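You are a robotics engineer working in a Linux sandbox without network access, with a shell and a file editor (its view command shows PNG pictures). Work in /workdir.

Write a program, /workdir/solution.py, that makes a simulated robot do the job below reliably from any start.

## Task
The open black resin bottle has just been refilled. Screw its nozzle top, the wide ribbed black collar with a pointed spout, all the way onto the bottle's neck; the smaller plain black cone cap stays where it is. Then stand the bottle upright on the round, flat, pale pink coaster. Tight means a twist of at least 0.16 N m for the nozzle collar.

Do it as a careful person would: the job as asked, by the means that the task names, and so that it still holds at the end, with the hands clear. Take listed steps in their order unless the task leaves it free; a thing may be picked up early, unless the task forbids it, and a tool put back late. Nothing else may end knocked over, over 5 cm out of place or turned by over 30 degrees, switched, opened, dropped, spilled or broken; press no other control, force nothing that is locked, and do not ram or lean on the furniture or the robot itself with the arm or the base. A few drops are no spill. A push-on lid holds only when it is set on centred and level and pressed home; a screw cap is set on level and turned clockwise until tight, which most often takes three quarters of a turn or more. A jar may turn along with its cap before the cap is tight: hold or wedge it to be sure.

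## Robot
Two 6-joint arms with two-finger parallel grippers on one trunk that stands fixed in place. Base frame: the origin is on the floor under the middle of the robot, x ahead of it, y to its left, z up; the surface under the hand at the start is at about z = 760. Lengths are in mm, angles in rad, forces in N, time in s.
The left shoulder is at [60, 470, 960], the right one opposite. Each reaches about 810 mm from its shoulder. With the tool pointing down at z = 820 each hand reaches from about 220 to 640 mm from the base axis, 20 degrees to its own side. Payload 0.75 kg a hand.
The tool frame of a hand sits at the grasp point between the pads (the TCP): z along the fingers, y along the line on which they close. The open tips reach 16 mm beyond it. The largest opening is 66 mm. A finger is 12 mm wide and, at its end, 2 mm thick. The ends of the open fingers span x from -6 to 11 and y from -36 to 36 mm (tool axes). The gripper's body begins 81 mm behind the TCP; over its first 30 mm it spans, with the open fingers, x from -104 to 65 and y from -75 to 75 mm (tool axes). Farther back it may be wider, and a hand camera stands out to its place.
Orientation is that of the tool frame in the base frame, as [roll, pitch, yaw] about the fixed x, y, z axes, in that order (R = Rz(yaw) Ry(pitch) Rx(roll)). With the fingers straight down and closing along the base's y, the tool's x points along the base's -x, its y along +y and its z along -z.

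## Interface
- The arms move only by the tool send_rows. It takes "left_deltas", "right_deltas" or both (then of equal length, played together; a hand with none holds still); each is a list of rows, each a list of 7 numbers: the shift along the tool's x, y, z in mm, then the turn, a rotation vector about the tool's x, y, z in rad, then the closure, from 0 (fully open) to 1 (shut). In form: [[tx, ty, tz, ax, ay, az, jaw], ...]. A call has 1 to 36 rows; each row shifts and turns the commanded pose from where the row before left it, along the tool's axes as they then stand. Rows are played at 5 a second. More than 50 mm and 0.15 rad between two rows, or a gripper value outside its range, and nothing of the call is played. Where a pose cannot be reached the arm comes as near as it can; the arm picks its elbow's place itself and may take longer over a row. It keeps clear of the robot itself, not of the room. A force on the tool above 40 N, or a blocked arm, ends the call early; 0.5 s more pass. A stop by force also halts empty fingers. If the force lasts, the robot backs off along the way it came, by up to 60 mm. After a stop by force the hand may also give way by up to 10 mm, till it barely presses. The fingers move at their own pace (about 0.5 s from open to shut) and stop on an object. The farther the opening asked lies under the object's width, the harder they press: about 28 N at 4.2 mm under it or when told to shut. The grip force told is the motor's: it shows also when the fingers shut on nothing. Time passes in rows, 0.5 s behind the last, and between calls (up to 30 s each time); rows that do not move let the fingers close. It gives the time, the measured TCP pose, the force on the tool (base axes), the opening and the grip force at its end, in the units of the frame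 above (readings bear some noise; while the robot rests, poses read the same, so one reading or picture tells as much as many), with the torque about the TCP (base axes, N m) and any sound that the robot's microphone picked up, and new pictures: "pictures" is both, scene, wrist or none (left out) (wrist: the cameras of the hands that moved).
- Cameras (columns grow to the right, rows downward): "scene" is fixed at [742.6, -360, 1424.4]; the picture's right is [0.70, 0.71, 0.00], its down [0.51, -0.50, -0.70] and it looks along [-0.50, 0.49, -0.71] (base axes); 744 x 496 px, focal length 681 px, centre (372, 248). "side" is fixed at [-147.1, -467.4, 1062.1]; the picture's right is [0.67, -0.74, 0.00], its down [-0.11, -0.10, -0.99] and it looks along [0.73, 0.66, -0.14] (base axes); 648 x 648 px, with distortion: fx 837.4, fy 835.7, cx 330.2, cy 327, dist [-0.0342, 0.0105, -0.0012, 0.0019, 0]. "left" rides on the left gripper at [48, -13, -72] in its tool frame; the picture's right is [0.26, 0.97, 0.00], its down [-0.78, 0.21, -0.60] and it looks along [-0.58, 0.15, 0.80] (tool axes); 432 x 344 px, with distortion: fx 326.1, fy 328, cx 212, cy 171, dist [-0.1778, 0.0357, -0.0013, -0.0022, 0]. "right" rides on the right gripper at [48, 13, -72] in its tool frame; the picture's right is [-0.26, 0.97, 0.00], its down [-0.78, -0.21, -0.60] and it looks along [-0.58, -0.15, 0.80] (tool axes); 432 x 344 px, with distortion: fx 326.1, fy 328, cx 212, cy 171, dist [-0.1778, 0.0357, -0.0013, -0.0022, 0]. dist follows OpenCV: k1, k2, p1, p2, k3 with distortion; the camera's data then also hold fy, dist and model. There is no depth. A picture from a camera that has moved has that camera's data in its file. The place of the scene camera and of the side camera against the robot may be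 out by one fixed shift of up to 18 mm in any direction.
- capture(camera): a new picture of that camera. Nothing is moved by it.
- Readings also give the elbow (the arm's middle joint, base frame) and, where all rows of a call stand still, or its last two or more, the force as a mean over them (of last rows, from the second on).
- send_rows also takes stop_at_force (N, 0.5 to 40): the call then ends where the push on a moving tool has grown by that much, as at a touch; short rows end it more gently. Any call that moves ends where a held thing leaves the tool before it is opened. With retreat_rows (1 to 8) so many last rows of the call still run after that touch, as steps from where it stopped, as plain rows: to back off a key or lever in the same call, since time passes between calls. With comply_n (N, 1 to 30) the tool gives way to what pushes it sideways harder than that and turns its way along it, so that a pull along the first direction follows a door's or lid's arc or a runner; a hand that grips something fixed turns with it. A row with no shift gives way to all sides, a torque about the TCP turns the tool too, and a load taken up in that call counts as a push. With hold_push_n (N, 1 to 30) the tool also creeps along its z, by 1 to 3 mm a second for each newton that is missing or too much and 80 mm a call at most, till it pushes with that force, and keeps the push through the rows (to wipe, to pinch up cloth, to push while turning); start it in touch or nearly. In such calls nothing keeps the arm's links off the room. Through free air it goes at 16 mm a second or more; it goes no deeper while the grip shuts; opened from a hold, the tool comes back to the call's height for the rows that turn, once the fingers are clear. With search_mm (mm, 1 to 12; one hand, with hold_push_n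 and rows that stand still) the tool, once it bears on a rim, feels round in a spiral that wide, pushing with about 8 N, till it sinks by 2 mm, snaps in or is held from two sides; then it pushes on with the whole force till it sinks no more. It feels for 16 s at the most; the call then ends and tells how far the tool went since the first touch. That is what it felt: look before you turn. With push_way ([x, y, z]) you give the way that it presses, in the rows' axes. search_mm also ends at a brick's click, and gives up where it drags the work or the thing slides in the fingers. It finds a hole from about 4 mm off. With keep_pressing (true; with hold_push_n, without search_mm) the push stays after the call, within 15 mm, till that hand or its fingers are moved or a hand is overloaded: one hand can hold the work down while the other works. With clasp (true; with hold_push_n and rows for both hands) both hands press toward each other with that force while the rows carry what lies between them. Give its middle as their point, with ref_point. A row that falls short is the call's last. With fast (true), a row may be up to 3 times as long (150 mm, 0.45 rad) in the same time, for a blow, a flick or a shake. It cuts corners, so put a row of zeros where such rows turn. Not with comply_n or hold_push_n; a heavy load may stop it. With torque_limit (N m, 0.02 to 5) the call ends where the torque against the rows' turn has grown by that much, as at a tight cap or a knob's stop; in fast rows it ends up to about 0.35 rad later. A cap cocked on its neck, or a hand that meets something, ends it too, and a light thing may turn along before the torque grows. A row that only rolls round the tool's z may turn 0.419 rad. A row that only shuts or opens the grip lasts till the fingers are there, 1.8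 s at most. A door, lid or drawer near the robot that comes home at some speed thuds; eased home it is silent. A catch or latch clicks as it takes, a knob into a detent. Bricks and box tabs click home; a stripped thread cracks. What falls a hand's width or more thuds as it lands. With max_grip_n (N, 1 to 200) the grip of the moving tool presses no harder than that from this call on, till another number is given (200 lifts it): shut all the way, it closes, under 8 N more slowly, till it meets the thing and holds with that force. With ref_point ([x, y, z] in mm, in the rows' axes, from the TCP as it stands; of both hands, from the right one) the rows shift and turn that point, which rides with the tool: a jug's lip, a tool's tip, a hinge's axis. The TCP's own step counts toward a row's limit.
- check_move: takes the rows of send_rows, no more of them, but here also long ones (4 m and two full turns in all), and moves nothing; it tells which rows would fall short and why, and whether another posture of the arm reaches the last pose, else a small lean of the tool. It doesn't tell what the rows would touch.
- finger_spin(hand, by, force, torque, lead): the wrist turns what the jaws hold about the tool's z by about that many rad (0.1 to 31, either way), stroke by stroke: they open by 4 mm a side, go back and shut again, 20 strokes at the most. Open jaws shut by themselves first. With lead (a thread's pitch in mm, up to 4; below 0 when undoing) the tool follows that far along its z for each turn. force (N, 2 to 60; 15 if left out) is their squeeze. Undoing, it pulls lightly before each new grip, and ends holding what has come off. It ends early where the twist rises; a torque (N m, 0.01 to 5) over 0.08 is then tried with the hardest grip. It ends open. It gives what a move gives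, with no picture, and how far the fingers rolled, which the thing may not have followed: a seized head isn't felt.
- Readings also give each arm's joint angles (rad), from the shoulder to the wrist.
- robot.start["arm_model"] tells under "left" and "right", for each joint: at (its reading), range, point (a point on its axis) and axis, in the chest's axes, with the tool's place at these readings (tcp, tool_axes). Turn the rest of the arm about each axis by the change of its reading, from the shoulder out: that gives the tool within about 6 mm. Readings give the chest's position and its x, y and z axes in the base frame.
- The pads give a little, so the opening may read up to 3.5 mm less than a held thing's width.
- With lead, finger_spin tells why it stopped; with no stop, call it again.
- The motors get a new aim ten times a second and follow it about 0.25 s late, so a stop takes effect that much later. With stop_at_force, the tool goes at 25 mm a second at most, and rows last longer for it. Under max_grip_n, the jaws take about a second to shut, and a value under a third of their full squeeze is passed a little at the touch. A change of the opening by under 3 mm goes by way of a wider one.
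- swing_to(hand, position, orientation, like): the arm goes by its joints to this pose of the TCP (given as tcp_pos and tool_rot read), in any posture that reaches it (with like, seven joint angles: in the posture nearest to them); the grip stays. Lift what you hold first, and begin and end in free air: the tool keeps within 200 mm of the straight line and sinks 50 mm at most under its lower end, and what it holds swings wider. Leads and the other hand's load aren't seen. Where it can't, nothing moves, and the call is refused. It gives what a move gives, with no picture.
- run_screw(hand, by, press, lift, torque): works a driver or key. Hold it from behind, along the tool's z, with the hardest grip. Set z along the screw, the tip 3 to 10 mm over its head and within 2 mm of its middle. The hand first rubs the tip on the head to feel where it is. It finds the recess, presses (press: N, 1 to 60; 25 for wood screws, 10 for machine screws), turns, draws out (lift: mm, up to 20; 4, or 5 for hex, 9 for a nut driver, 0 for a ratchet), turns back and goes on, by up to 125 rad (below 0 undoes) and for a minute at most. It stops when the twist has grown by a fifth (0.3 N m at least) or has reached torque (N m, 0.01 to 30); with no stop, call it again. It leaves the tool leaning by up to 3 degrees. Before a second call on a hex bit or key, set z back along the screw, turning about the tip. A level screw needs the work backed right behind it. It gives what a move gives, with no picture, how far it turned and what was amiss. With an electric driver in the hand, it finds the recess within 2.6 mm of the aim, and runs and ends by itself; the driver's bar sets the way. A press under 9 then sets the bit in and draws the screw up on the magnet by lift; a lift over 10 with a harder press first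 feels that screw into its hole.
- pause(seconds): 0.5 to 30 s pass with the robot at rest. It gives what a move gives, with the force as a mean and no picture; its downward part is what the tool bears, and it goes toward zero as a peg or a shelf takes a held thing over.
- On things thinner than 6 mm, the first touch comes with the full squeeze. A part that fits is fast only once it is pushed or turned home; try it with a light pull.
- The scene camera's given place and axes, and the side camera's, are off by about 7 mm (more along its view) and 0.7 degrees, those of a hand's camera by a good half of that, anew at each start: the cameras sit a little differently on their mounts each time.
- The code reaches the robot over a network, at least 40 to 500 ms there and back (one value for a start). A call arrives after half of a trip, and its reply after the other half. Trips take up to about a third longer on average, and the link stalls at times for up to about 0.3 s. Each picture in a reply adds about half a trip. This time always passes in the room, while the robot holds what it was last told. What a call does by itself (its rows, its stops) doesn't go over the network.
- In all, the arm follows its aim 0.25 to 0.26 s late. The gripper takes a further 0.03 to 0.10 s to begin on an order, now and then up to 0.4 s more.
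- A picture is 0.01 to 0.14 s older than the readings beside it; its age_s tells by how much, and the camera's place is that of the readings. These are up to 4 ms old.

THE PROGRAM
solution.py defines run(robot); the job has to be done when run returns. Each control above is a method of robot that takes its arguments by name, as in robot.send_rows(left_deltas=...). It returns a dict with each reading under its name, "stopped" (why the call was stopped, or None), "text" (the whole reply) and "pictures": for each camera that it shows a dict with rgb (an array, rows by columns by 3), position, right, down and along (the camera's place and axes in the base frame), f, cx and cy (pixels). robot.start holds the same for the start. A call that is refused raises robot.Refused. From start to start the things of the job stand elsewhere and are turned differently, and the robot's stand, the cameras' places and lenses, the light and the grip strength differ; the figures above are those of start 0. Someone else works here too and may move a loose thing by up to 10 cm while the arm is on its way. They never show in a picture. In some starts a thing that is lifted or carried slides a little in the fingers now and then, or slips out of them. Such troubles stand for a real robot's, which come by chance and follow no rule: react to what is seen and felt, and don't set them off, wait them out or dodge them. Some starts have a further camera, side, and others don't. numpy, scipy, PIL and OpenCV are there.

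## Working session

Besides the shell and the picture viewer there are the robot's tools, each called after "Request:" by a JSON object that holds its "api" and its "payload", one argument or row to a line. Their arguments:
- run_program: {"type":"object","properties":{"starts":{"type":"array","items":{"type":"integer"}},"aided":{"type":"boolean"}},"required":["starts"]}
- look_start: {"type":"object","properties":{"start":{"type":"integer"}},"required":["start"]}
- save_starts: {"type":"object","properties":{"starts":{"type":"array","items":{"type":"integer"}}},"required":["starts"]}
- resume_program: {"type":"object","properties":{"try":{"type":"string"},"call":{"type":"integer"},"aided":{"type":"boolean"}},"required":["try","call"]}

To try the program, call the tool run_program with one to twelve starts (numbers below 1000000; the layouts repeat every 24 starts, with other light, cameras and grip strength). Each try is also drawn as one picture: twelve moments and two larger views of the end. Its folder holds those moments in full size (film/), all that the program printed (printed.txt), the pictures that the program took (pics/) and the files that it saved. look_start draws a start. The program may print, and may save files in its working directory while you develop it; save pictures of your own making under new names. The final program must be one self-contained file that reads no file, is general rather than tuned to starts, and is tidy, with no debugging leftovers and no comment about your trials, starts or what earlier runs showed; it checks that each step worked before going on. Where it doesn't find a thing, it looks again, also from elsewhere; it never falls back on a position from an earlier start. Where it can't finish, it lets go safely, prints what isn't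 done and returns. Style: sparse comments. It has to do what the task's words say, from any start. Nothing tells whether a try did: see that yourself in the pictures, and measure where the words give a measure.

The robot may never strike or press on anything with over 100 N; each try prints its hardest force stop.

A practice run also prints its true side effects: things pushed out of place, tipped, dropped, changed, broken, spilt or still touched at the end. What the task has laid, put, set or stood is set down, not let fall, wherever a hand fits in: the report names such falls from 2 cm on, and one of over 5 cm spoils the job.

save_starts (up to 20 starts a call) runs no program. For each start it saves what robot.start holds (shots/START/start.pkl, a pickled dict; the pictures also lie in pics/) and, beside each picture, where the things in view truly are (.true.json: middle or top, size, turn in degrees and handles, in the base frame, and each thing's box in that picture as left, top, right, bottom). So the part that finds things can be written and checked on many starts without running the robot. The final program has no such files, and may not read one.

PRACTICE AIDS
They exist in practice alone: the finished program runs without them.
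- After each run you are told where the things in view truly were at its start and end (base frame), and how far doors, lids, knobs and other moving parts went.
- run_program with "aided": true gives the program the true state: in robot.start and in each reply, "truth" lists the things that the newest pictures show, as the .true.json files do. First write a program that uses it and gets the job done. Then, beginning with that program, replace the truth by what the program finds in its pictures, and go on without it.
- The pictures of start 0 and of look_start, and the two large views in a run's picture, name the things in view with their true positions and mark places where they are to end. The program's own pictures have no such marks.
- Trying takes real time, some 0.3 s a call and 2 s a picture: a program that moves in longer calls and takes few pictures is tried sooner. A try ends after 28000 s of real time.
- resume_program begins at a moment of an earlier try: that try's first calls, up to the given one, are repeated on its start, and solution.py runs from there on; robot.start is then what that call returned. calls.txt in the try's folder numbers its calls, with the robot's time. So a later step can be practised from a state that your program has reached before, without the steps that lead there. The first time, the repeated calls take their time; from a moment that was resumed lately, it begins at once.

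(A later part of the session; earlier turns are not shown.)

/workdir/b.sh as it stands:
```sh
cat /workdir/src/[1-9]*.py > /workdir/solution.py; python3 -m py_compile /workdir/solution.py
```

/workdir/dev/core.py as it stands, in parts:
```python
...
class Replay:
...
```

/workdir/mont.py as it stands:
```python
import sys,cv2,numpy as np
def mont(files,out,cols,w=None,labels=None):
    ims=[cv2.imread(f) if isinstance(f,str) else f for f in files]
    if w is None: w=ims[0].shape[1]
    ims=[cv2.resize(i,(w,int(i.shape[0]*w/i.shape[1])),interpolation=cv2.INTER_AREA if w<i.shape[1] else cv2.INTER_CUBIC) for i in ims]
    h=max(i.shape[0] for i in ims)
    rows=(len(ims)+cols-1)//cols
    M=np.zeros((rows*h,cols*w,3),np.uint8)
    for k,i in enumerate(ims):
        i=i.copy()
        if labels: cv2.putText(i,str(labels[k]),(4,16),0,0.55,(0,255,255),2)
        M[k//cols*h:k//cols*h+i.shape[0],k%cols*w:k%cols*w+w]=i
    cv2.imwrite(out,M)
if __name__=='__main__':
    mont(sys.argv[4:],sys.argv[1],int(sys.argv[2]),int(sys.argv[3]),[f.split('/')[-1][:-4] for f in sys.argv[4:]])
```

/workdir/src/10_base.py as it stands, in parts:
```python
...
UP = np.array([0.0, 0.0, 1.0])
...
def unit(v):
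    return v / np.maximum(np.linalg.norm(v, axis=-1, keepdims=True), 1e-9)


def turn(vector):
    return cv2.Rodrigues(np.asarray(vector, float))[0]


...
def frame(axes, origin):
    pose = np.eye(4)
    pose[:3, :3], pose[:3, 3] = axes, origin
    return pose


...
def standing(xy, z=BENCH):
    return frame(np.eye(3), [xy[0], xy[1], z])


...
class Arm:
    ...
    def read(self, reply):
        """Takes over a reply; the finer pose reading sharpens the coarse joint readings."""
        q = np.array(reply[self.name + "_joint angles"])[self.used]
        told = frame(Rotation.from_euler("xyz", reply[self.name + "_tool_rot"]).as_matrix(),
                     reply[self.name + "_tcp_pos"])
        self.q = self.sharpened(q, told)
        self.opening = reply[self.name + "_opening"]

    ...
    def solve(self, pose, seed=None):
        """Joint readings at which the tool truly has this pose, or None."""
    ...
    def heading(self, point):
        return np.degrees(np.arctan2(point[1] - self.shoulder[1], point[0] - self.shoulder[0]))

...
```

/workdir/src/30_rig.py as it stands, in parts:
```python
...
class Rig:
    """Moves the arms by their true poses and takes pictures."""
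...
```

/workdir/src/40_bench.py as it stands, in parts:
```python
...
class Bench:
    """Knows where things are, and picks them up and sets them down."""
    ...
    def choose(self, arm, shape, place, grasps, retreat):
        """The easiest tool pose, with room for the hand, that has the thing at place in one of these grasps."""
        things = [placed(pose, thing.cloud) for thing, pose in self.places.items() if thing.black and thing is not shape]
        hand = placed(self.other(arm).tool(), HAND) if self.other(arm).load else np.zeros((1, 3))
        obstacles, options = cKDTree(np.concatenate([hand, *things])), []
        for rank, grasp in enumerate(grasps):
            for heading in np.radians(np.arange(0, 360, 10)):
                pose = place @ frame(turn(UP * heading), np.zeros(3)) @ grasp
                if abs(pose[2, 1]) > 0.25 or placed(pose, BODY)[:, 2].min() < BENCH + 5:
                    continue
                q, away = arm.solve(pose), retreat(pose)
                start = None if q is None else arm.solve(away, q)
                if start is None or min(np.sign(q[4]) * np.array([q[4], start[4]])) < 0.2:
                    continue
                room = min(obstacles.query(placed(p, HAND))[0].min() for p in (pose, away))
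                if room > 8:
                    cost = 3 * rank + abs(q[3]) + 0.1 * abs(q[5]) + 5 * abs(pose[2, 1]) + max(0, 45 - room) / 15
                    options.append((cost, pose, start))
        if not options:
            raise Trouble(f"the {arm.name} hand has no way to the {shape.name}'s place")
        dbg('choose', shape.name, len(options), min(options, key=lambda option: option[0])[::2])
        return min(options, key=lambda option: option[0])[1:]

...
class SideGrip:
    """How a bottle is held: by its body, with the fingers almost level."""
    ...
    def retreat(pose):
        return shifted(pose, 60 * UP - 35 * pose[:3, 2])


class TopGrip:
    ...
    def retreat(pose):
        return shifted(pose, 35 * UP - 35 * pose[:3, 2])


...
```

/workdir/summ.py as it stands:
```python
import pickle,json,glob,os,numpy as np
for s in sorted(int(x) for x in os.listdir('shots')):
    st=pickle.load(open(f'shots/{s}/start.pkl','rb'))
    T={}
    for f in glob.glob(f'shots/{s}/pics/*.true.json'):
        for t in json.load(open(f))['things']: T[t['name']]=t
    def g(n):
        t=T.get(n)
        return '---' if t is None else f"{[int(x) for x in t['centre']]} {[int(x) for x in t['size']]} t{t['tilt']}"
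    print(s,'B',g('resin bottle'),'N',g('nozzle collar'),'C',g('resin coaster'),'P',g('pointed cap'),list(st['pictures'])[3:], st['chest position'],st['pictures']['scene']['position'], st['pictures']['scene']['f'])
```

```bash
cd /workdir; cat src/50_job.py; cat dev/core.py dev/t13.py gm.py
```

```text
class Job:
    """The steps of the task, each checked before the next."""

    SEAT = 94.0
    COLLAR_GRIP = 21.0
    LEAD = 3.7
    TIGHT = 0.24

    def __init__(self, robot):
        self.rig = Rig(robot)
        self.bench = Bench(self.rig)
        self.places = self.bench.places
        self.holder = self.screwer = None
        self.stage = "set on"

    def work_places(self, cells, slack=0):
        """Where one hand can hold the bottle while the other comes from above."""
        holder, screwer = self.holder.distance(cells), self.screwer.distance(cells)
        nozzle, coaster = (np.linalg.norm(cells - self.places[shape][:2, 3], axis=-1) for shape in (NOZZLE, COASTER))
        return np.min([holder - 460, 730 - holder, screwer - 330, 540 - screwer, nozzle - 135, coaster - 95], 0) > -slack

    def carry_bottle(self, arm, place):
        """Carries the held bottle, upright and low, until it hangs just over place."""
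        rig, bench, shape = self.rig, self.bench, arm.load
        height = BENCH + 22
        foot = (arm.tool() @ np.linalg.inv(arm.grasp))[2, 3]
        rig.move(arm, shifted(arm.tool(), (height - foot) * UP), step=4)
        bench.measure(arm, bench.pictures())
        pose = bench.choose(arm, shape, place, [arm.grasp], SideGrip.retreat)[0]
        rig.move(arm, shifted(pose, (height - place[2, 3]) * UP), step=8)
        views = bench.pictures()
        bench.measure(arm, views)
        return views

    def stand_bottle(self, arm, place):
        pose = self.bench.choose(arm, arm.load, place, [arm.grasp], SideGrip.retreat)[0]
        self.rig.move(arm, shifted(pose, 8 * UP), step=3)
        self.bench.lower(arm, place)

    def hold_bottle(self):
        bench = self.bench
        for _ in range(4):
            place = self.places[BOTTLE]
            arm = self.holder if self.holder.distance(place[:3, 3]) < 755 else self.screwer
            bench.watch(bench.other(arm), place)
            bench.pick(arm, BOTTLE)
            if self.work_places(self.places[BOTTLE][:2, 3], slack=25):
                if arm is self.holder:
                    return
            else:
                place = bench.free_place(BOTTLE, self.places[BOTTLE][:3, 3], self.work_places)
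                dbg('work place', place[:3, 3])
                bench.watch(bench.other(arm), place)
                self.carry_bottle(arm, place)
                self.stand_bottle(arm, place)
            bench.release(arm)
        raise Trouble("the bottle could not be brought between the hands")

    def fetch_nozzle(self):
        """Picks up the nozzle top; if it then sits askew, stands it on the bench and grips it afresh."""
        rig, bench, arm = self.rig, self.bench, self.screwer
        for _ in range(4):
            if not arm.load:
                bench.pick(arm, NOZZLE)
                rig.move(arm, shifted(arm.tool(), 30 * UP), step=6)
                bench.measure(arm, [rig.look(arm.name)])
            if self.sits_well():
                return
            self.put_nozzle_down()
        raise Trouble("the nozzle top could not be gripped straight")

    def sits_well(self):
        nozzle = np.linalg.inv(self.screwer.grasp)
        return angle(nozzle[:3, 2], -UP) < 5 and abs(nozzle[0, 3]) < 4 and 12 < nozzle[2, 3] < 29

    def put_nozzle_down(self):
        bench, arm = self.bench, self.screwer

        def suits(cells):
            bottle = np.linalg.norm(cells - self.places[BOTTLE][:2, 3], axis=-1)
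            return (np.abs(arm.distance(cells) - 430) < 90) & (bottle > 150)

        place = bench.free_place(NOZZLE, self.places[NOZZLE][:3, 3], suits)
        pose, start = bench.choose(arm, NOZZLE, place, [arm.grasp], TopGrip.retreat)
        self.rig.travel(arm, start)
        self.rig.move(arm, shifted(pose, 10 * UP), step=8)
        bench.lower(arm, place)
        bench.release(arm)

    def neck(self, height):
        """A pose on the held bottle's axis, with y toward the screwing arm's shoulder."""
        bottle, arm = self.holder.tool() @ np.linalg.inv(self.holder.grasp), self.screwer
        across = unit(np.cross(arm.shoulder - bottle[:3, 3], bottle[:3, 2]))
        return frame(np.c_[across, np.cross(bottle[:3, 2], across), bottle[:3, 2]], placed(bottle, height * UP))

    def over_neck(self, toward, lean, above):
        """The tool pose that holds the collar over the rim, shifted and leaning along the line of closing."""
        grasp = self.screwer.grasp
        spin = np.arctan2(self.screwer.side * grasp[0, 1], self.screwer.side * grasp[1, 1])
        axes = turn([-np.radians(lean), 0, 0]) @ turn(UP * spin)
        return self.neck(BOTTLE.height) @ frame(axes, [0, toward, above]) @ grasp

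    def set_on(self):
        """Hooks the low side of the leaning collar over the neck, then rights and lowers it."""
        rig, bench, arm = self.rig, self.bench, self.screwer
        for aside in (0, 0, 1.5, -1.5, 0, 3, -3):
            self.fetch_nozzle()
            rig.travel(arm, rig.joints(arm, self.over_neck(55, 7, 25), None))
            bench.measure(arm, [rig.look(arm.name)])
            if not self.sits_well():
                continue
            offset = aside * self.neck(0)[:3, 0]
            rig.move(arm, self.over_neck(3.5, 7, 22), step=10)
            rig.settle(arm, shifted(self.over_neck(3.5, 7, 6), offset))
            way = ((3.5, 7, -2), (0, 7, -3.5), (-2.5, 7, -5), (-0.5, 3.5, -7.5), (0, 0, -10), (0, 0, -14))
            rig.move(arm, *(shifted(self.over_neck(*station), offset) for station in way), step=0.8)
            bench.feel(arm)
            collar = np.linalg.inv(self.neck(self.SEAT)) @ arm.tool() @ np.linalg.inv(arm.grasp)
            dbg('seat', collar[:3, 3], collar[:2, 2] * 57, (arm.q - arm.aim) * 1000)
            if collar[2, 3] < 3:
                self.stage, arm.load = "tighten", None
                del self.places[NOZZLE]
                bench.release(arm)
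                return
            rig.move(arm, self.over_neck(0, 0, 0), self.over_neck(0, 0, 25), step=3)
        raise Trouble("the nozzle top does not go onto the neck")

    def twist(self):
        return self.rig.reply[self.screwer.name + "_torque"][2]

    def screw(self, by, **options):
        """Rolls the wrist, following the thread down; tells how far it went."""
        arm, before = self.screwer, self.screwer.q[5]
        way = ROLL + SHOULDER * self.LEAD / (2 * np.pi) / arm.distance(arm.tool()[:3, 3])
        self.rig.play({arm: [arm.aim + way * share for share in np.linspace(0, by, int(abs(by) / 0.125) + 2)[1:]]},
                      **options)
        dbg('   screw %.2f' % arm.q[5], self.twist(), self.rig.reply[self.holder.name + '_torque'][2], arm.opening, (np.linalg.inv(self.neck(0)) @ arm.tool())[:3, 3], (arm.q - arm.aim) * 1000)
        return arm.q[5] - before

    def tighten(self):
        rig, arm, turned, idle = self.rig, self.screwer, 0.0, []
        for _ in range(7):
            height = max(self.SEAT - self.LEAD * turned / (2 * np.pi), 88.5) + self.COLLAR_GRIP
            pose = self.neck(height) @ frame(pointing(-90, 90, -155), np.zeros(3))
            rig.drive(arm, [arm.aim + ROLL * (-2.7 - arm.aim[5])])
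            rig.settle(arm, pose, 0.9)
            for _ in range(3):
                self.screw(0.04)
                idle.append(self.twist())
            rig.grip(arm, 0, max_grip_n=200)
            if abs(arm.opening - 27.5) > 3:
                raise Trouble("the collar is not where it should be")
            width, twists = arm.opening, []
            while arm.q[5] < 2.75 and arm.opening > width - 1.5 and len(twists) < 14:
                turned += self.screw(0.05)
                twists.append(self.twist() - np.median(idle))
                if len(twists) >= 3 and np.median(twists[-3:]) > self.TIGHT:
                    dbg('TIGHT after %.2f turns' % (turned / 2 / np.pi), twists, idle)
                    self.stage = "stand"
                    self.bench.release(arm)
                    return
                if len(twists) >= 2 and np.mean(twists[-2:]) < 0.08:
                    turned += self.screw(2.8 - arm.q[5], torque_limit=0.14)
                    twists = []
            self.bench.release(arm)
        raise Trouble("the nozzle top does not get tight")

    def stand_on_coaster(self):
        bench, arm = self.bench, self.holder
        bench.watch(bench.other(arm), self.places[CLOSED_BOTTLE])
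        if not arm.load:
            bench.pick(arm, CLOSED_BOTTLE)
        for _ in range(4):
            place = shifted(self.places[COASTER], COASTER.height * UP)
            self.carry_bottle(arm, place)
            bench.watch(bench.other(arm), place)
            views = bench.pictures()
            bench.measure(arm, views)
            if bench.shift_of(COASTER, views) < 6:
                break
        self.stand_bottle(arm, place)
        bench.release(arm)
        self.rig.rise(arm)
        views = bench.pictures()
        for shape in (CLOSED_BOTTLE, COASTER):
            bench.shift_of(shape, views)
        off = np.linalg.norm(gap(self.places[CLOSED_BOTTLE], self.places[COASTER])[:2])
        dbg('off centre', off)
        if off > 18:
            raise Trouble("the bottle does not stand on the coaster")

    def work(self):
        bench = self.bench
        if bench.bare is None:
            bench.calibrate()
        if self.stage == "set on":
            bench.find(BOTTLE, NOZZLE, COASTER)
            self.screwer, self.holder = sorted(bench.arms, key=lambda arm: arm.distance(self.places[NOZZLE][:3, 3])
                                               - arm.distance(self.places[COASTER][:3, 3]))
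            self.hold_bottle()
            bench.measure(self.holder, bench.pictures())
            self.set_on()
        if self.stage == "tighten":
            self.tighten()
            self.places[CLOSED_BOTTLE], self.holder.load = self.places.pop(BOTTLE), CLOSED_BOTTLE
        self.stand_on_coaster()


def run(robot):
    Job(robot).work()
    print("The nozzle top is tight and the bottle stands on the coaster.")
import glob,pickle,sys
exec(''.join(open(f).read() for f in sorted(glob.glob('/workdir/src/[1-8]*.py'))))
def dbg(*a): print(*a)
np.set_printoptions(precision=2,suppress=True,linewidth=200)
sys.path.insert(0,'/workdir')
from mont import mont
class Replay:
    class Refused(Exception): pass
    class End(BaseException): pass
    def __init__(s,d,upto=None):
        s.log=pickle.load(open(glob.glob(f'/workdir/runs/{d}*')[0]+'/log.pkl','rb'))[:upto];s.start=s.log[0][2];s.k=0
    def __getattr__(s,name):
        def call(**k):
            s.k+=1
            if s.k>=len(s.log) or s.log[s.k][0]!=name or k.get('camera')!=s.log[s.k][1].get('camera'): raise s.End(f'{s.k} {name}')
            r=s.log[s.k][2]
            if 'refused' in r: raise s.Refused(r['refused'])
            return r
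        return call
from core import *
import time
R=Replay('007');rig=Rig(R);B=Bench(rig);L,Rr=B.arms
for arm in B.arms:
    for st in SURVEY:
        p=rig.line(arm,[B.survey_pose(arm,st)],30);arm.q=arm.aim=p[-1];print(len(p),p[-1],min(q[4] for q in p))
B.places={BOTTLE:standing((360,-12)),NOZZLE:standing((450,-170))}
t=time.time();print(B.choose(L,BOTTLE,B.places[BOTTLE],SideGrip.grasps,SideGrip.retreat),time.time()-t)
t=time.time();print(B.choose(Rr,NOZZLE,B.places[NOZZLE],TopGrip.grasps,TopGrip.retreat),time.time()-t)
for p in ((405,242),(351,145),(330,280),(470,-150)):
    try: B.choose(L,BOTTLE,standing(p),SideGrip.grasps,SideGrip.retreat)
    except Trouble as e: print(p,e)
B.choose(Rr,NOZZLE,standing((450,-20)),TopGrip.grasps,TopGrip.retreat)
import sys,cv2,numpy as np,glob
from mont import mont
d=glob.glob('runs/'+sys.argv[1]+'*')[0]+'/pics/'
fs=[f for a in sys.argv[4:] for f in sorted(glob.glob(d+a+'*.png'))]
mont([(255*(cv2.imread(f)/255.)**.55).astype(np.uint8) for f in fs],'v/a.png',int(sys.argv[2]),int(sys.argv[3]),[f.split('/')[-1][:-4] for f in fs])
```

```bash
cd /workdir/dev; cat > t14.py <<'E'
from core import *
R=Replay('007');rig=Rig(R);B=Bench(rig);L,Rr=B.arms
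print(L.limits, L.shoulder)
for d in range(380,820,30):
    p=L.shoulder[:2]+d*unit(np.array([410,-620.]))
    pl=standing(p)
    pose=pl@frame(turn(UP*np.radians(L.heading(p))),np.zeros(3))@SideGrip.grasps[0]
    q=L.solve(pose); s=None if q is None else L.solve(SideGrip.retreat(pose),q)
    print(d,q,s)
E
python3 t14.py; cd ..; python3 summ.py | head -30
```

```text
[[-3.05  3.05]
 [-1.82  1.22]
 [ 0.03  3.11]
 [-3.05  3.05]
 [-1.83  2.2 ]
 [-3.05  3.05]] [ 60.1 470.  960. ]
380 [ 0.99  0.71  2.65 -0.   -1.64 -0.  ] [ 0.99  0.36  2.85  0.   -1.49 -0.  ]
410 [ 0.99  0.69  2.55 -0.   -1.53 -0.  ] [ 0.99  0.36  2.75  0.   -1.39 -0.  ]
440 [ 0.99  0.68  2.45 -0.   -1.42 -0.  ] [ 0.99  0.37  2.64 -0.   -1.3  -0.  ]
470 [ 0.99  0.69  2.35 -0.   -1.33 -0.  ] [ 0.99  0.39  2.54 -0.   -1.22 -0.  ]
500 [ 0.99  0.7   2.24 -0.   -1.24 -0.  ] [ 0.99  0.43  2.43 -0.   -1.15 -0.  ]
530 [ 0.99  0.73  2.13 -0.   -1.15 -0.  ] [ 0.99  0.46  2.32 -0.   -1.07 -0.  ]
560 [ 0.99  0.76  2.02 -0.   -1.07 -0.  ] [ 0.99  0.51  2.21 -0.   -1.   -0.  ]
590 [ 0.99  0.8   1.89 -0.   -0.98 -0.  ] [ 0.99  0.55  2.09  0.   -0.93 -0.  ]
620 [ 0.99  0.85  1.76  0.   -0.9  -0.  ] [ 0.99  0.61  1.96  0.   -0.86 -0.  ]
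650 [ 0.99  0.9   1.62  0.   -0.81 -0.  ] [ 0.99  0.66  1.83  0.   -0.78 -0.  ]
680 [ 0.99  0.96  1.46  0.   -0.72 -0.  ] [ 0.99  0.72  1.69  0.   -0.71 -0.  ]
710 [ 0.99  1.04  1.29  0.   -0.61 -0.  ] [ 0.99  0.79  1.54  0.   -0.62 -0.  ]
740 [ 0.99  1.13  1.08  0.   -0.5  -0.  ] [ 0.99  0.87  1.37  0.   -0.53 -0.  ]
770 None None
800 None None
0 B [427, -85, 811] [41, 41, 103] t0 N [500, -170, 794] [29, 29, 68] t0 C [500, 193, 763] [90, 90, 6] t0 P [670, -165, 784] [26, 26, 48] t0 ['side'] [0.0, 0.0, 959.9] [ 742.6 -360.  1424.4] 681.4
1 B [319, 20, 811] [41, 41, 103] t0 N [450, -120, 794] [29, 29, 68] t0 C [360, 134, 763] [90, 90, 6] t0 P [620, -115, 784] [26, 26, 48] t0 ['side'] [-0.2, 0.1, 960.2] [ 289.2 -606.9 1294.8] 681.4
2 B [357, 0, 811] [41, 41, 103] t0 N [500, -170, 794] [29, 29, 68] t0 C [434, 131, 763] [90, 90, 6] t0 P [670, -165, 784] [26, 26, 48] t0 ['side'] [0.1, 0.0, 959.9] [ 693.3  431.6 1414.8] 681.4
3 B [389, -60, 811] [41, 41, 103] t0 N [500, -270, 794] [29, 29, 68] t0 C [454, 124, 763] [90, 90, 6] t0 P --- ['side'] [0.1, -0.0, 960.0] [ 830.9  411.4 1820.1] 681.4
4 B [360, -12, 811] [41, 41, 103] t0 N [450, -170, 794] [29, 29, 68] t0 C [384, 203, 763] [90, 90, 6] t0 P [620, -165, 784] [26, 26, 48] t0 ['side'] [0.1, 0.0, 960.0] [ 590.3  476.9 1457.1] 587.4
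5 B [495, 65, 811] [41, 41, 103] t0 N [450, -20, 794] [29, 29, 68] t0 C [405, 242, 763] [90, 90, 6] t0 P [620, -15, 784] [26, 26, 48] t0 ['side'] [0.1, 0.2, 960.0] [ 742.3  486.4 1358. ] 648.3
6 B [377, -29, 811] [41, 41, 103] t0 N [500, -120, 794] [29, 29, 68] t0 C [396, 139, 763] [90, 90, 6] t0 P [670, -115, 784] [26, 26, 48] t0 ['side'] [0.0, 0.1, 960.0] [ 665.1 -506.4 1282.5] 681.4
7 B [377, -74, 811] [41, 41, 103] t0 N [500, -170, 794] [29, 29, 68] t0 C [484, 180, 763] [90, 90, 6] t0 P --- ['side'] [0.2, 0.1, 960.0] [ 691.  -519.9 1289.6] 681.4
8 B [354, 49, 811] [41, 41, 103] t0 N [500, -70, 794] [29, 29, 68] t0 C [513, 230, 763] [90, 90, 6] t0 P [670, -65, 784] [26, 26, 48] t0 ['side'] [-0.0, 0.0, 960.1] [ 735.5 -347.5 1376.6] 681.4
9 B [385, 21, 811] [41, 41, 103] t0 N [450, -120, 794] [29, 29, 68] t0 C [375, 138, 763] [90, 90, 6] t0 P [620, -115, 784] [26, 26, 48] t0 ['side'] [-0.1, 0.0, 960.0] [ 677.6  -94.5 1521. ] 681.4
10 B [357, 14, 811] [41, 41, 103] t0 N [450, -120, 794] [29, 29, 68] t0 C [407, 156, 763] [90, 90, 6] t0 P [620, -115, 784] [26, 26, 48] t0 ['side'] [0.1, -0.0, 960.0] [ 678.   173.4 1517.7] 640.8
11 B [474, -221, 811] [41, 41, 103] t0 N [304, -403, 794] [29, 29, 68] t0 C [374, -161, 763] [90, 90, 6] t0 P [428, -520, 784] [26, 26, 48] t0 ['side'] [-0.0, -0.2, 960.0] [ 140.  -816.  1274.2] 681.4
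12 B [364, 1, 811] [41, 41, 103] t0 N [450, -170, 794] [29, 29, 68] t0 C [442, 146, 763] [90, 90, 6] t0 P [620, -165, 784] [26, 26, 48] t0 ['side'] [0.2, 0.1, 960.1] [  57.6 -374.7 1491.8] 681.4
13 B [444, 32, 811] [41, 41, 103] t0 N [450, -120, 794] [29, 29, 68] t0 C [464, 160, 763] [90, 90, 6] t0 P [620, -115, 784] [26, 26, 48] t0 ['side'] [-0.0, -0.0, 960.0] [ 560.6 -481.1 1359.6] 681.4
14 B [410, 31, 811] [41, 41, 103] t0 N [400, -170, 794] [29, 29, 68] t0 C [426, 170, 763] [90, 90, 6] t0 P [570, -165, 784] [26, 26, 48] t0 ['side'] [0.0, 0.0, 960.0] [ 744.7  -77.2 1510.3] 681.4
15 B [465, -47, 811] [41, 41, 103] t0 N [500, -170, 794] [29, 29, 68] t0 C [555, 151, 763] [90, 90, 6] t0 P [670, -165, 784] [26, 26, 48] t0 ['side'] [-0.1, 0.1, 960.1] [ 701.8  448.3 1405.9] 560.8
16 B [347, -39, 811] [41, 41, 103] t0 N [450, -120, 794] [29, 29, 68] t0 C [369, 153, 763] [90, 90, 6] t0 P --- ['side'] [0.1, 0.1, 960.0] [ 709.  -191.2 1472. ] 681.4
17 B [367, -40, 811] [41, 41, 103] t0 N [500, -70, 794] [29, 29, 68] t0 C [406, 157, 763] [90, 90, 6] t0 P [670, -65, 784] [26, 26, 48] t0 ['side'] [-0.1, 0.2, 960.0] [ 782.4  224.  1406.7] 629.3
18 B [382, -126, 811] [41, 41, 103] t0 N [450, -120, 794] [29, 29, 68] t0 C [401, 182, 763] [90, 90, 6] t0 P [620, -115, 784] [26, 26, 48] t0 ['side'] [0.1, 0.0, 960.1] [ 418.2 -489.9 1398.2] 681.4
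19 B [404, -171, 811] [41, 41, 103] t0 N [500, -170, 794] [29, 29, 68] t0 C [419, 165, 763] [90, 90, 6] t0 P --- ['side'] [-0.2, 0.1, 960.0] [ 725.9 -498.1 1335.9] 681.4
20 B [353, -54, 811] [41, 41, 103] t0 N [400, -120, 794] [29, 29, 68] t0 C [369, 167, 763] [90, 90, 6] t0 P [570, -115, 784] [26, 26, 48] t0 ['side'] [0.2, 0.1, 960.2] [ 762.7  643.6 1621.8] 681.4
21 B [441, -105, 811] [41, 41, 103] t0 N [450, -170, 794] [29, 29, 68] t0 C [381, 119, 763] [90, 90, 6] t0 P [620, -165, 784] [26, 26, 48] t0 ['side'] [-0.0, 0.2, 960.1] [ 636.6  490.1 1342.2] 668.4
22 B [415, -46, 811] [41, 41, 103] t0 N [450, -120, 794] [29, 29, 68] t0 C [351, 145, 763] [90, 90, 6] t0 P [620, -115, 784] [26, 26, 48] t0 ['side'] [-0.1, 0.0, 960.0] [ 372.   593.8 1331.9] 594.3
23 B [497, -34, 811] [41, 41, 103] t0 N [450, -120, 794] [29, 29, 68] t0 C [358, 160, 763] [90, 90, 6] t0 P --- ['side'] [-0.0, -0.0, 960.0] [ 727.7  589.7 1736. ] 681.4
24 B [427, -85, 811] [41, 41, 103] t0 N [500, -170, 794] [29, 29, 68] t0 C [500, 193, 763] [90, 90, 6] t0 P [670, -165, 784] [26, 26, 48] t0 ['side'] [0.1, -0.1, 960.0] [ 768.3  424.5 1417. ] 610.2
25 B [319, 20, 811] [41, 41, 103] t0 N [450, -120, 794] [29, 29, 68] t0 C [360, 134, 763] [90, 90, 6] t0 P --- ['side'] [0.1, -0.2, 960.0] [ 560.6  529.2 1364.7] 667.2
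26 B [357, 0, 811] [41, 41, 103] t0 N [500, -170, 794] [29, 29, 68] t0 C [434, 131, 763] [90, 90, 6] t0 P [670, -165, 784] [26, 26, 48] t0 ['side'] [-0.2, 0.0, 960.1] [-107.3 -408.6 1404. ] 681.4
27 B [389, -60, 811] [41, 41, 103] t0 N [500, -270, 794] [29, 29, 68] t0 C [454, 124, 763] [90, 90, 6] t0 P [670, -265, 784] [26, 26, 48] t0 ['side'] [0.1, -0.0, 960.1] [ 817.2   -9.4 1512.1] 647.0
28 B [360, -12, 811] [41, 41, 103] t0 N [450, -170, 794] [29, 29, 68] t0 C [384, 203, 763] [90, 90, 6] t0 P [620, -165, 784] [26, 26, 48] t0 ['side'] [0.0, -0.0, 960.2] [-186.1  458.4 1341. ] 653.1
29 B [495, 65, 811] [41, 41, 103] t0 N [450, -20, 794] [29, 29, 68] t0 C [405, 242, 763] [90, 90, 6] t0 P [620, -15, 784] [26, 26, 48] t0 ['side'] [0.1, 0.1, 960.0] [ 764.9  482.6 1336.1] 651.5
```

```bash
cd /workdir; python3 - <<'E'
import re
p='src/40_bench.py';s=open(p).read()
s=s.replace("""            for heading in np.radians(np.arange(0, 360, 10)):
                pose = place @ frame(turn(UP * heading), np.zeros(3)) @ grasp
""","""            ahead = np.radians(arm.heading(place[:3, 3])) + np.arctan2(*(place @ grasp)[:2, 1])
            for spin in ahead + np.radians(np.arange(0, 360, 10)):
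                pose = place @ frame(turn(UP * spin), np.zeros(3)) @ grasp
""")
open(p,'w').write(s)
p='src/50_job.py';s=open(p).read()
s=s.replace("730 - holder","708 - holder").replace("< 755 else","< 735 else")
open(p,'w').write(s)
E
sh b.sh; cd dev; python3 t13.py | tail -12
```

```text
       [ -0.99,   0.  ,  -0.14, 828.  ],
       [  0.  ,   0.  ,   0.  ,   1.  ]]), array([ 1.01,  0.52,  2.18, -0.  , -0.98, -0.  ])) 0.554577112197876
choose nozzle top 92 (np.float64(0.00014012692467432118), array([ 0.66,  0.6 ,  1.39, -0.  ,  1.15, -0.  ]))
(array([[  -0.79,   -0.61,    0.  ,  450.  ],
       [  -0.61,    0.79,    0.  , -170.  ],
       [  -0.  ,    0.  ,   -1.  ,  781.  ],
       [   0.  ,    0.  ,    0.  ,    1.  ]]), array([ 0.66,  0.6 ,  1.39, -0.  ,  1.15, -0.  ])) 0.6593637466430664
choose bottle 23 (np.float64(8.120378411875067e-05), array([ 0.58,  0.36,  2.73,  0.  , -1.38, -0.  ]))
choose bottle 23 (np.float64(8.174253618701137e-05), array([ 0.84,  0.37,  2.66, -0.  , -1.31, -0.  ]))
choose bottle 22 (np.float64(0.8251332582682451), array([ 1.26,  0.36,  2.87,  0.99, -1.48,  0.08]))
(470, -150) the left hand has no way to the bottle's place
choose nozzle top 33 (np.float64(1.5291480703619058), array([ 0.86,  1.12,  0.41, -0.  ,  1.61, -1.57]))
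```

Request:
{"api": "run_program", "payload": {
  "starts": [4,5],
  "aided": true
}}

```text
start 4: the program ran to its end; ended at 146 s after 69 calls; force stops 0; side effects: resin bottle is still touched; picture: runs/014_start4/film.png
truly, at the start (base frame, mm): resin bottle middle [360.0, -12.0, 811.0], turned 115.0 degrees; resin coaster middle [384.0, 203.0, 763.0], turned -111.0 degrees; nozzle collar middle [450.0, -170.0, 794.0], turned -90.0 degrees; flower earring middle [560.0, -18.0, 769.0], turned -90.0 degrees; round silicone mould middle [558.0, 0.0, 765.0], turned -90.0 degrees; flower earring middle [563.0, 18.0, 769.0], turned -90.0 degrees; agate palette middle [565.0, 82.0, 763.0], turned -90.0 degrees; pointed cap middle [620.0, -165.0, 784.0], turned -90.0 degrees; tweezers middle [620.0, 222.0, 764.0], turned 7.0 degrees; tweezer leaf middle [611.0, 226.0, 764.0], turned to -0.0 degrees (shut 0.0, open 5.0); finished ring middle [615.0, -257.0, 765.0], turned -70.0 degrees; trinket dish middle [615.0, -275.0, 767.0], turned -90.0 degrees; flower dish middle [605.0, 295.0, 767.0], turned -90.0 degrees; finished ring middle [615.0, -292.0, 765.0], turned -10.0 degrees
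truly, at the end (base frame, mm): resin bottle middle [359.0, -12.0, 812.0], turned 113.0 degrees; resin coaster middle [384.0, 203.0, 763.0], turned -111.0 degrees; nozzle collar middle [358.0, -11.0, 885.0], turned -108.0 degrees; flower earring middle [560.0, -18.0, 769.0], turned -90.0 degrees; round silicone mould middle [558.0, 0.0, 765.0], turned -90.0 degrees; flower earring middle [563.0, 18.0, 769.0], turned -90.0 degrees; agate palette middle [565.0, 82.0, 763.0], turned -90.0 degrees; pointed cap middle [620.0, -165.0, 784.0], turned -90.0 degrees; finished ring middle [615.0, -257.0, 765.0], turned -70.0 degrees; trinket dish middle [615.0, -275.0, 767.0], turned -90.0 degrees; finished ring middle [615.0, -292.0, 765.0], turned -10.0 degrees; mixing cup middle [720.0, -235.0, 780.0], turned -90.0 degrees
truly, parts that move: tweezer leaf turns from 0 (shut) to 5 (open) degrees: -0 at the start, -0 to -0 on the way, -0 at the end; pink flower case lid turns from 0 (shut) to 125 (open) degrees: -0 at the start, -0 to -0 on the way, -0 at the end; torch button slides from 0 (shut) to 2 (open) mm: -0 at the start, -0 to -0 on the way, -0 at the end; heat gun switch slides from 0 (shut) to 10 (open) mm: -0 at the start, -0 to -0 on the way, -0 at the end
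.0] 114.0 0 [760.0, 863.0]
#61    screw -2.59 0.01 0.07 65.8 [  0.37   0.61 112.26] [-0.84 10.27  6.4  -3.74 -3.02 -1.87]
  #62 TRUE resin bottle [359.0, -11.0, 811.0] 114.0 0 [760.0, 863.0]
  #62 TRUE nozzle collar [359.0, -11.0, 888.0] -161.0 0 [854.0, 922.0]
  #63 TRUE nozzle collar [359.0, -11.0, 888.0] -164.0 0 [854.0, 922.0]
#63    screw -2.54 0.05 0.01 27.3 [ -0.28   0.65 112.27] [-1.63 10.14  6.82 -4.66 -3.84 -3.65]
  #64 TRUE nozzle collar [359.0, -11.0, 888.0] -166.0 0 [854.0, 922.0]
#64    screw -2.50 0.09 0.05 27.3 [ -0.28   0.65 112.27] [-1.52 10.42  6.24 -5.01 -3.19 -8.49]
  #65 TRUE resin bottle [359.0, -12.0, 812.0] 114.0 1 [760.0, 864.0]
  #65 TRUE nozzle collar [359.0, -10.0, 885.0] -59.0 1 [851.0, 920.0]
  #66 TRUE nozzle collar [359.0, -10.0, 885.0] -108.0 1 [851.0, 919.0]
#66    screw 2.80 0.04 -0.09 26.9 [ -0.68   0.12 109.15] [-2.98 14.92 -2.92 -2.9   0.84 -7.58]
  #67 TRUE resin bottle [359.0, -12.0, 812.0] 113.0 1 [760.0, 863.0]
  #67 TRUE nozzle collar [359.0, -11.0, 885.0] -108.0 1 [851.0, 919.0]
  #68 TRUE nozzle collar [358.0, -11.0, 885.0] -108.0 1 [851.0, 919.0]
  REFUSED send_rows row 1 steps farther than a row can; nothing moved
Traceback (most recent call last):
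  File "solution.py", line 1152, in run
    try: _run(_L)
         ~~~~^^^^
  File "solution.py", line 1114, in run
    Job(robot).work()
    ~~~~~~~~~~~~~~~^^
  File "solution.py", line 1108, in work
    self.tighten()
    ~~~~~~~~~~~~^^
  File "solution.py", line 1049, in tighten
    rig.drive(arm, [arm.aim + ROLL * (-2.7 - arm.aim[5])])
    ~~~~~~~~~^^^^^^^^^^^^^^^^^^^^^^^^^^^^^^^^^^^^^^^^^^^^^
  File "solution.py", line 614, in drive
    if not self.play({arm: aims}, **options):
           ~~~~~~~~~^^^^^^^^^^^^^^^^^^^^^^^^
  File "solution.py", line 577, in play
    reply = self.take(self.robot.send_rows(**{key: own[first:first + 36] for key, own in rows.items()},
                      ~~~~~~~~~~~~~~~~~~~~^^^^^^^^^^^^^^^^^^^^^^^^^^^^^^^^^^^^^^^^^^^^^^^^^^^^^^^^^^^^^
  File "solution.py", line 1135, in call
    else: r = getattr(s.r, name)(**k)
              ~~~~~~~~~~~~~~~~~~^^^^^
Refused: row 1 steps farther than a row can; nothing moved

calls 69 real 169 cpu 39

start 5: the program ran to its end; ended at 194 s after 100 calls; force stops 0; side effects: resin bottle is still touched; picture: runs/014_start5/film.png
truly, at the start (base frame, mm): resin bottle middle [495.0, 65.0, 811.0], turned -63.0 degrees; resin coaster middle [405.0, 242.0, 763.0], turned 62.0 degrees; nozzle collar middle [450.0, -20.0, 794.0], turned -90.0 degrees; agate palette middle [565.0, 232.0, 763.0], turned -90.0 degrees; flower earring middle [563.0, 168.0, 769.0], turned -90.0 degrees; round silicone mould middle [558.0, 150.0, 765.0], turned -90.0 degrees; flower earring middle [560.0, 132.0, 769.0], turned -90.0 degrees; torch button middle [572.0, -235.0, 773.0], slid to -0.0 (shut 0.0, open 2.0); pointed cap middle [620.0, -15.0, 784.0], turned -90.0 degrees; finished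 ring middle [615.0, -107.0, 765.0], turned -70.0 degrees; trinket dish middle [615.0, -125.0, 767.0], turned -90.0 degrees
truly, at the end (base frame, mm): resin bottle middle [326.0, -84.0, 812.0], turned -84.0 degrees; resin coaster middle [405.0, 242.0, 763.0], turned 62.0 degrees; nozzle collar middle [326.0, -83.0, 885.0], turned -67.0 degrees; torch button middle [572.0, -235.0, 773.0], slid to -0.0 (shut 0.0, open 2.0); finished ring middle [615.0, -107.0, 765.0], turned -70.0 degrees; trinket dish middle [615.0, -125.0, 767.0], turned -90.0 degrees; finished ring middle [615.0, -142.0, 765.0], turned -10.0 degrees; pointed cap middle [620.0, -15.0, 784.0], turned -90.0 degrees; flower earring middle [560.0, 132.0, 769.0], turned -90.0 degrees; round silicone mould middle [558.0, 150.0, 765.0], turned -90.0 degrees; curing torch middle [620.0, -235.0, 773.0], turned 0.0 degrees; flower earring middle [563.0, 168.0, 769.0], turned -90.0 degrees; mixing cup middle [720.0, -85.0, 780.0], turned -90.0 degrees; agate palette middle [565.0, 232.0, 763.0], turned -90.0 degrees
truly, parts that move: torch button slides from 0 (shut) to 2 (open) mm: -0 at the start, -0 to -0 on the way, -0 at the end; tweezer leaf turns from 0 (shut) to 5 (open) degrees: -0 at the start, -0 to -0 on the way, -0 at the end; heat gun switch slides from 0 (shut) to 10 (open) mm: -0 at the start, -0 to -0 on the way, -0 at the end
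 [854.0, 922.0]
  #93 TRUE resin bottle [325.0, -84.0, 811.0] -85.0 0 [760.0, 863.0]
  #93 TRUE nozzle collar [325.0, -84.0, 888.0] -123.0 0 [854.0, 922.0]
#93    screw -2.52 0.13 -0.01 26.7 [ -3.67  -3.93 112.99] [-4.52  6.59  3.93 -3.25 -0.97 -9.48]
  #94 TRUE resin bottle [325.0, -84.0, 812.0] -85.0 0 [760.0, 863.0]
  #94 TRUE nozzle collar [325.0, -84.0, 888.0] -126.0 0 [854.0, 922.0]
#94    screw -2.47 0.09 -0.11 26.7 [ -3.86  -3.61 113.  ] [ -5.05   6.37   4.17  -3.23  -1.53 -12.12]
  #95 TRUE nozzle collar [325.0, -84.0, 888.0] -129.0 0 [854.0, 922.0]
#95    screw -2.41 0.02 -0.01 26.7 [ -4.16  -3.31 112.97] [-5.65  6.8   3.45 -3.94 -0.02 -6.35]
  #96 TRUE resin bottle [327.0, -83.0, 812.0] -84.0 2 [760.0, 864.0]
  #96 TRUE nozzle collar [328.0, -81.0, 886.0] -24.0 2 [851.0, 920.0]
  #97 TRUE resin bottle [326.0, -84.0, 812.0] -84.0 1 [760.0, 864.0]
  #97 TRUE nozzle collar [326.0, -83.0, 885.0] -67.0 1 [850.0, 919.0]
#97    screw 2.80 0.06 0.07 26.7 [  1.34  -4.7  109.92] [  1.96   6.93   1.45   2.75  -9.46 -10.59]
  #99 TRUE nozzle collar [326.0, -83.0, 885.0] -67.0 1 [851.0, 919.0]
  REFUSED send_rows row 1 steps farther than a row can; nothing moved
Traceback (most recent call last):
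  File "solution.py", line 1152, in run
    try: _run(_L)
         ~~~~^^^^
  File "solution.py", line 1114, in run
    Job(robot).work()
    ~~~~~~~~~~~~~~~^^
  File "solution.py", line 1108, in work
    self.tighten()
    ~~~~~~~~~~~~^^
  File "solution.py", line 1049, in tighten
    rig.drive(arm, [arm.aim + ROLL * (-2.7 - arm.aim[5])])
    ~~~~~~~~~^^^^^^^^^^^^^^^^^^^^^^^^^^^^^^^^^^^^^^^^^^^^^
  File "solution.py", line 614, in drive
    if not self.play({arm: aims}, **options):
           ~~~~~~~~~^^^^^^^^^^^^^^^^^^^^^^^^
  File "solution.py", line 577, in play
    reply = self.take(self.robot.send_rows(**{key: own[first:first + 36] for key, own in rows.items()},
                      ~~~~~~~~~~~~~~~~~~~~^^^^^^^^^^^^^^^^^^^^^^^^^^^^^^^^^^^^^^^^^^^^^^^^^^^^^^^^^^^^^
  File "solution.py", line 1135, in call
    else: r = getattr(s.r, name)(**k)
              ~~~~~~~~~~~~~~~~~~^^^^^
Refused: row 1 steps farther than a row can; nothing moved

calls 100 real 231 cpu 44
```

```bash
cd /workdir; cut -c1-220 runs/014_start4/printed.txt | head -120
```

```text
  #1 TRUE resin bottle [360.0, -12.0, 811.0] 115.0 0 [760.0, 863.0]
  #1 TRUE resin coaster [384.0, 203.0, 763.0] -111.0 0 [760.0, 766.0]
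  #1 TRUE nozzle collar [450.0, -170.0, 794.0] -90.0 0 [760.0, 828.0]
#18 ties [7, 7]
#18 search bottle 5.846307338658523 (array([360.84, -11.03, 760.  ]), array([ 0., -0.,  1.]), array([0.98, 0.  , 0.99, 0.  , 0.63, 0.  , 0.85, 0.06]))
#18 search nozzle top 8.007794034057902 (array([ 450.96, -169.18,  760.  ]), array([-0., -0.,  1.]), array([0.99, 0.  , 0.98, 0.  , 0.97, 0.02, 0.56, 0.  ]))
#18 search coaster 7.216666666666667 (array([385.43, 204.05, 760.  ]), array([ 0., -0.,  1.]), array([0.62, 0.02, 0.78, 0.  , 0.95, 0.  , 0.55, 0.  ]))
#20 choose bottle 15 (np.float64(0.05071810963522979), array([ 0.98,  0.52,  2.18,  0.05, -0.97, -0.01]))
#26 track bottle [360.73 -11.04 760.  ] [0.22 0.   0.8  0.07 0.88 0.   0.95 0.02]
#28    settle left [ 0.79 -0.93 -1.04  0.12  0.04 -0.1 ] [-3.32  6.53 -2.9  -4.89  0.47 -2.16]
  #29 TRUE resin bottle [360.0, -12.0, 812.0] 115.0 0 [760.0, 863.0]
#29 closed bottle 39.2 25.7
#33 measure bottle [ 2.1   2.08  2.09  2.06 -0.34 -1.26] change [ 0.04 -0.76 -0.25 -0.    0.08  0.04] [360.27 -11.02 760.03] [ 0.01 -0.09]
#33 choose nozzle top 92 (np.float64(0.046432310701587744), array([ 0.67,  0.61,  1.38, -0.05,  1.16, -0.  ]))
  #34 TRUE resin bottle [359.0, -12.0, 812.0] 115.0 0 [760.0, 863.0]
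#39 track nozzle top [ 450.92 -169.2   760.  ] [0.   0.   0.8  0.   0.82 0.12 0.21 0.  ]
#41    settle right [-1.2  -0.64 -2.08 -0.28  0.22 -0.07] [-0.93  6.63  4.18 -3.31 -2.7   0.34]
#42    settle right [ 0.32  0.15  0.23  0.12 -0.15  0.18] [-1.46  4.05  5.57 -2.67 -6.88 -4.08]
  #43 TRUE nozzle collar [449.0, -169.0, 794.0] -90.0 0 [760.0, 828.0]
#43 closed nozzle top 27.6 32.7
  #44 TRUE nozzle collar [449.0, -169.0, 824.0] -90.0 0 [790.0, 858.0]
  #45 TRUE nozzle collar [449.0, -168.0, 825.0] -90.0 0 [791.0, 859.0]
#45 measure nozzle top [0.65 0.62 0.62 0.61 0.58 0.22] change [ 0.3   0.5  -1.32  0.01 -0.33 -0.  ] [ 450.25 -167.63  791.06] [-0.3  -0.19]
  #46 TRUE resin bottle [359.0, -12.0, 811.0] 115.0 0 [760.0, 863.0]
  #46 TRUE nozzle collar [463.0, -157.0, 983.0] -89.0 18 [945.0, 1022.0]
  #47 TRUE nozzle collar [327.0, -62.0, 979.0] -162.0 14 [941.0, 1017.0]
  #48 TRUE resin bottle [359.0, -12.0, 812.0] 115.0 0 [760.0, 863.0]
  #48 TRUE nozzle collar [325.0, -62.0, 919.0] -161.0 7 [883.0, 956.0]
  #49 TRUE nozzle collar [325.0, -62.0, 919.0] -161.0 7 [883.0, 955.0]
#49 measure nozzle top [0.69 0.66 0.67 0.66 0.64 0.46] change [ 1.03 -0.32  0.46  0.04 -0.07  0.  ] [328.17 -57.03 886.18] [-3.98 -5.37]
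  #50 TRUE nozzle collar [355.0, -19.0, 916.0] -161.0 7 [880.0, 952.0]
  #51 TRUE nozzle collar [355.0, -19.0, 901.0] -161.0 7 [865.0, 938.0]
#51    settle right [-0.42  0.24 -0.69 -0.03 -0.04 -0.06] [-0.71  3.61  4.3  -2.69 -5.86 -0.39]
  #52 TRUE resin bottle [360.0, -11.0, 812.0] 115.0 0 [760.0, 863.0]
  #52 TRUE nozzle collar [360.0, -11.0, 888.0] -161.0 0 [854.0, 922.0]
#52 seat [ 0.2  -0.07  0.56] [0.15 0.82] [  1.4    1.37 -10.     1.84  11.77  -3.08]
  #53 TRUE resin bottle [360.0, -11.0, 811.0] 114.0 0 [760.0, 863.0]
  #53 TRUE nozzle collar [360.0, -11.0, 888.0] -162.0 0 [854.0, 922.0]
#56    settle right [ 0.78 -0.76 -2.86 -0.37  0.12 -0.16] [-2.45 10.96 -0.55 -4.09 -1.83  0.55]
  #57 TRUE nozzle collar [359.0, -12.0, 888.0] -162.0 0 [854.0, 922.0]
#57    settle right [-0.96 -0.94 -0.5  -0.02  0.1   0.02] [-1.9   3.99 10.94 -2.3  -7.27 -0.47]
  #58 TRUE resin bottle [359.0, -11.0, 811.0] 114.0 0 [760.0, 863.0]
#58    settle right [-0.   -0.77 -1.94 -0.3   0.04  0.13] [-1.88  9.52  6.28 -5.31 -4.05 -1.92]
#59    screw -2.67 0.0 0.02 65.8 [ -0.34   0.48 112.64] [-1.75 10.12  5.55 -4.83 -2.67 -2.92]
#60    screw -2.63 0.01 0.07 65.8 [  0.37   0.59 112.36] [-0.57 10.02  6.59 -4.51 -3.27 -3.55]
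  #61 TRUE resin bottle [359.0, -12.0, 811.0] 114.0 0 [760.0, 863.0]
#61    screw -2.59 0.01 0.07 65.8 [  0.37   0.61 112.26] [-0.84 10.27  6.4  -3.74 -3.02 -1.87]
  #62 TRUE resin bottle [359.0, -11.0, 811.0] 114.0 0 [760.0, 863.0]
  #62 TRUE nozzle collar [359.0, -11.0, 888.0] -161.0 0 [854.0, 922.0]
  #63 TRUE nozzle collar [359.0, -11.0, 888.0] -164.0 0 [854.0, 922.0]
#63    screw -2.54 0.05 0.01 27.3 [ -0.28   0.65 112.27] [-1.63 10.14  6.82 -4.66 -3.84 -3.65]
  #64 TRUE nozzle collar [359.0, -11.0, 888.0] -166.0 0 [854.0, 922.0]
#64    screw -2.50 0.09 0.05 27.3 [ -0.28   0.65 112.27] [-1.52 10.42  6.24 -5.01 -3.19 -8.49]
  #65 TRUE resin bottle [359.0, -12.0, 812.0] 114.0 1 [760.0, 864.0]
  #65 TRUE nozzle collar [359.0, -10.0, 885.0] -59.0 1 [851.0, 920.0]
  #66 TRUE nozzle collar [359.0, -10.0, 885.0] -108.0 1 [851.0, 919.0]
#66    screw 2.80 0.04 -0.09 26.9 [ -0.68   0.12 109.15] [-2.98 14.92 -2.92 -2.9   0.84 -7.58]
  #67 TRUE resin bottle [359.0, -12.0, 812.0] 113.0 1 [760.0, 863.0]
  #67 TRUE nozzle collar [359.0, -11.0, 885.0] -108.0 1 [851.0, 919.0]
  #68 TRUE nozzle collar [358.0, -11.0, 885.0] -108.0 1 [851.0, 919.0]
  REFUSED send_rows row 1 steps farther than a row can; nothing moved
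Traceback (most recent call last):
  File "solution.py", line 1152, in run
    try: _run(_L)
         ~~~~^^^^
  File "solution.py", line 1114, in run
    Job(robot).work()
    ~~~~~~~~~~~~~~~^^
  File "solution.py", line 1108, in work
    self.tighten()
    ~~~~~~~~~~~~^^
  File "solution.py", line 1049, in tighten
    rig.drive(arm, [arm.aim + ROLL * (-2.7 - arm.aim[5])])
    ~~~~~~~~~^^^^^^^^^^^^^^^^^^^^^^^^^^^^^^^^^^^^^^^^^^^^^
  File "solution.py", line 614, in drive
    if not self.play({arm: aims}, **options):
           ~~~~~~~~~^^^^^^^^^^^^^^^^^^^^^^^^
  File "solution.py", line 577, in play
    reply = self.take(self.robot.send_rows(**{key: own[first:first + 36] for key, own in rows.items()},
                      ~~~~~~~~~~~~~~~~~~~~^^^^^^^^^^^^^^^^^^^^^^^^^^^^^^^^^^^^^^^^^^^^^^^^^^^^^^^^^^^^^
  File "solution.py", line 1135, in call
    else: r = getattr(s.r, name)(**k)
              ~~~~~~~~~~~~~~~~~~^^^^^
Refused: row 1 steps farther than a row can; nothing moved

calls 69 real 169 cpu 39
```

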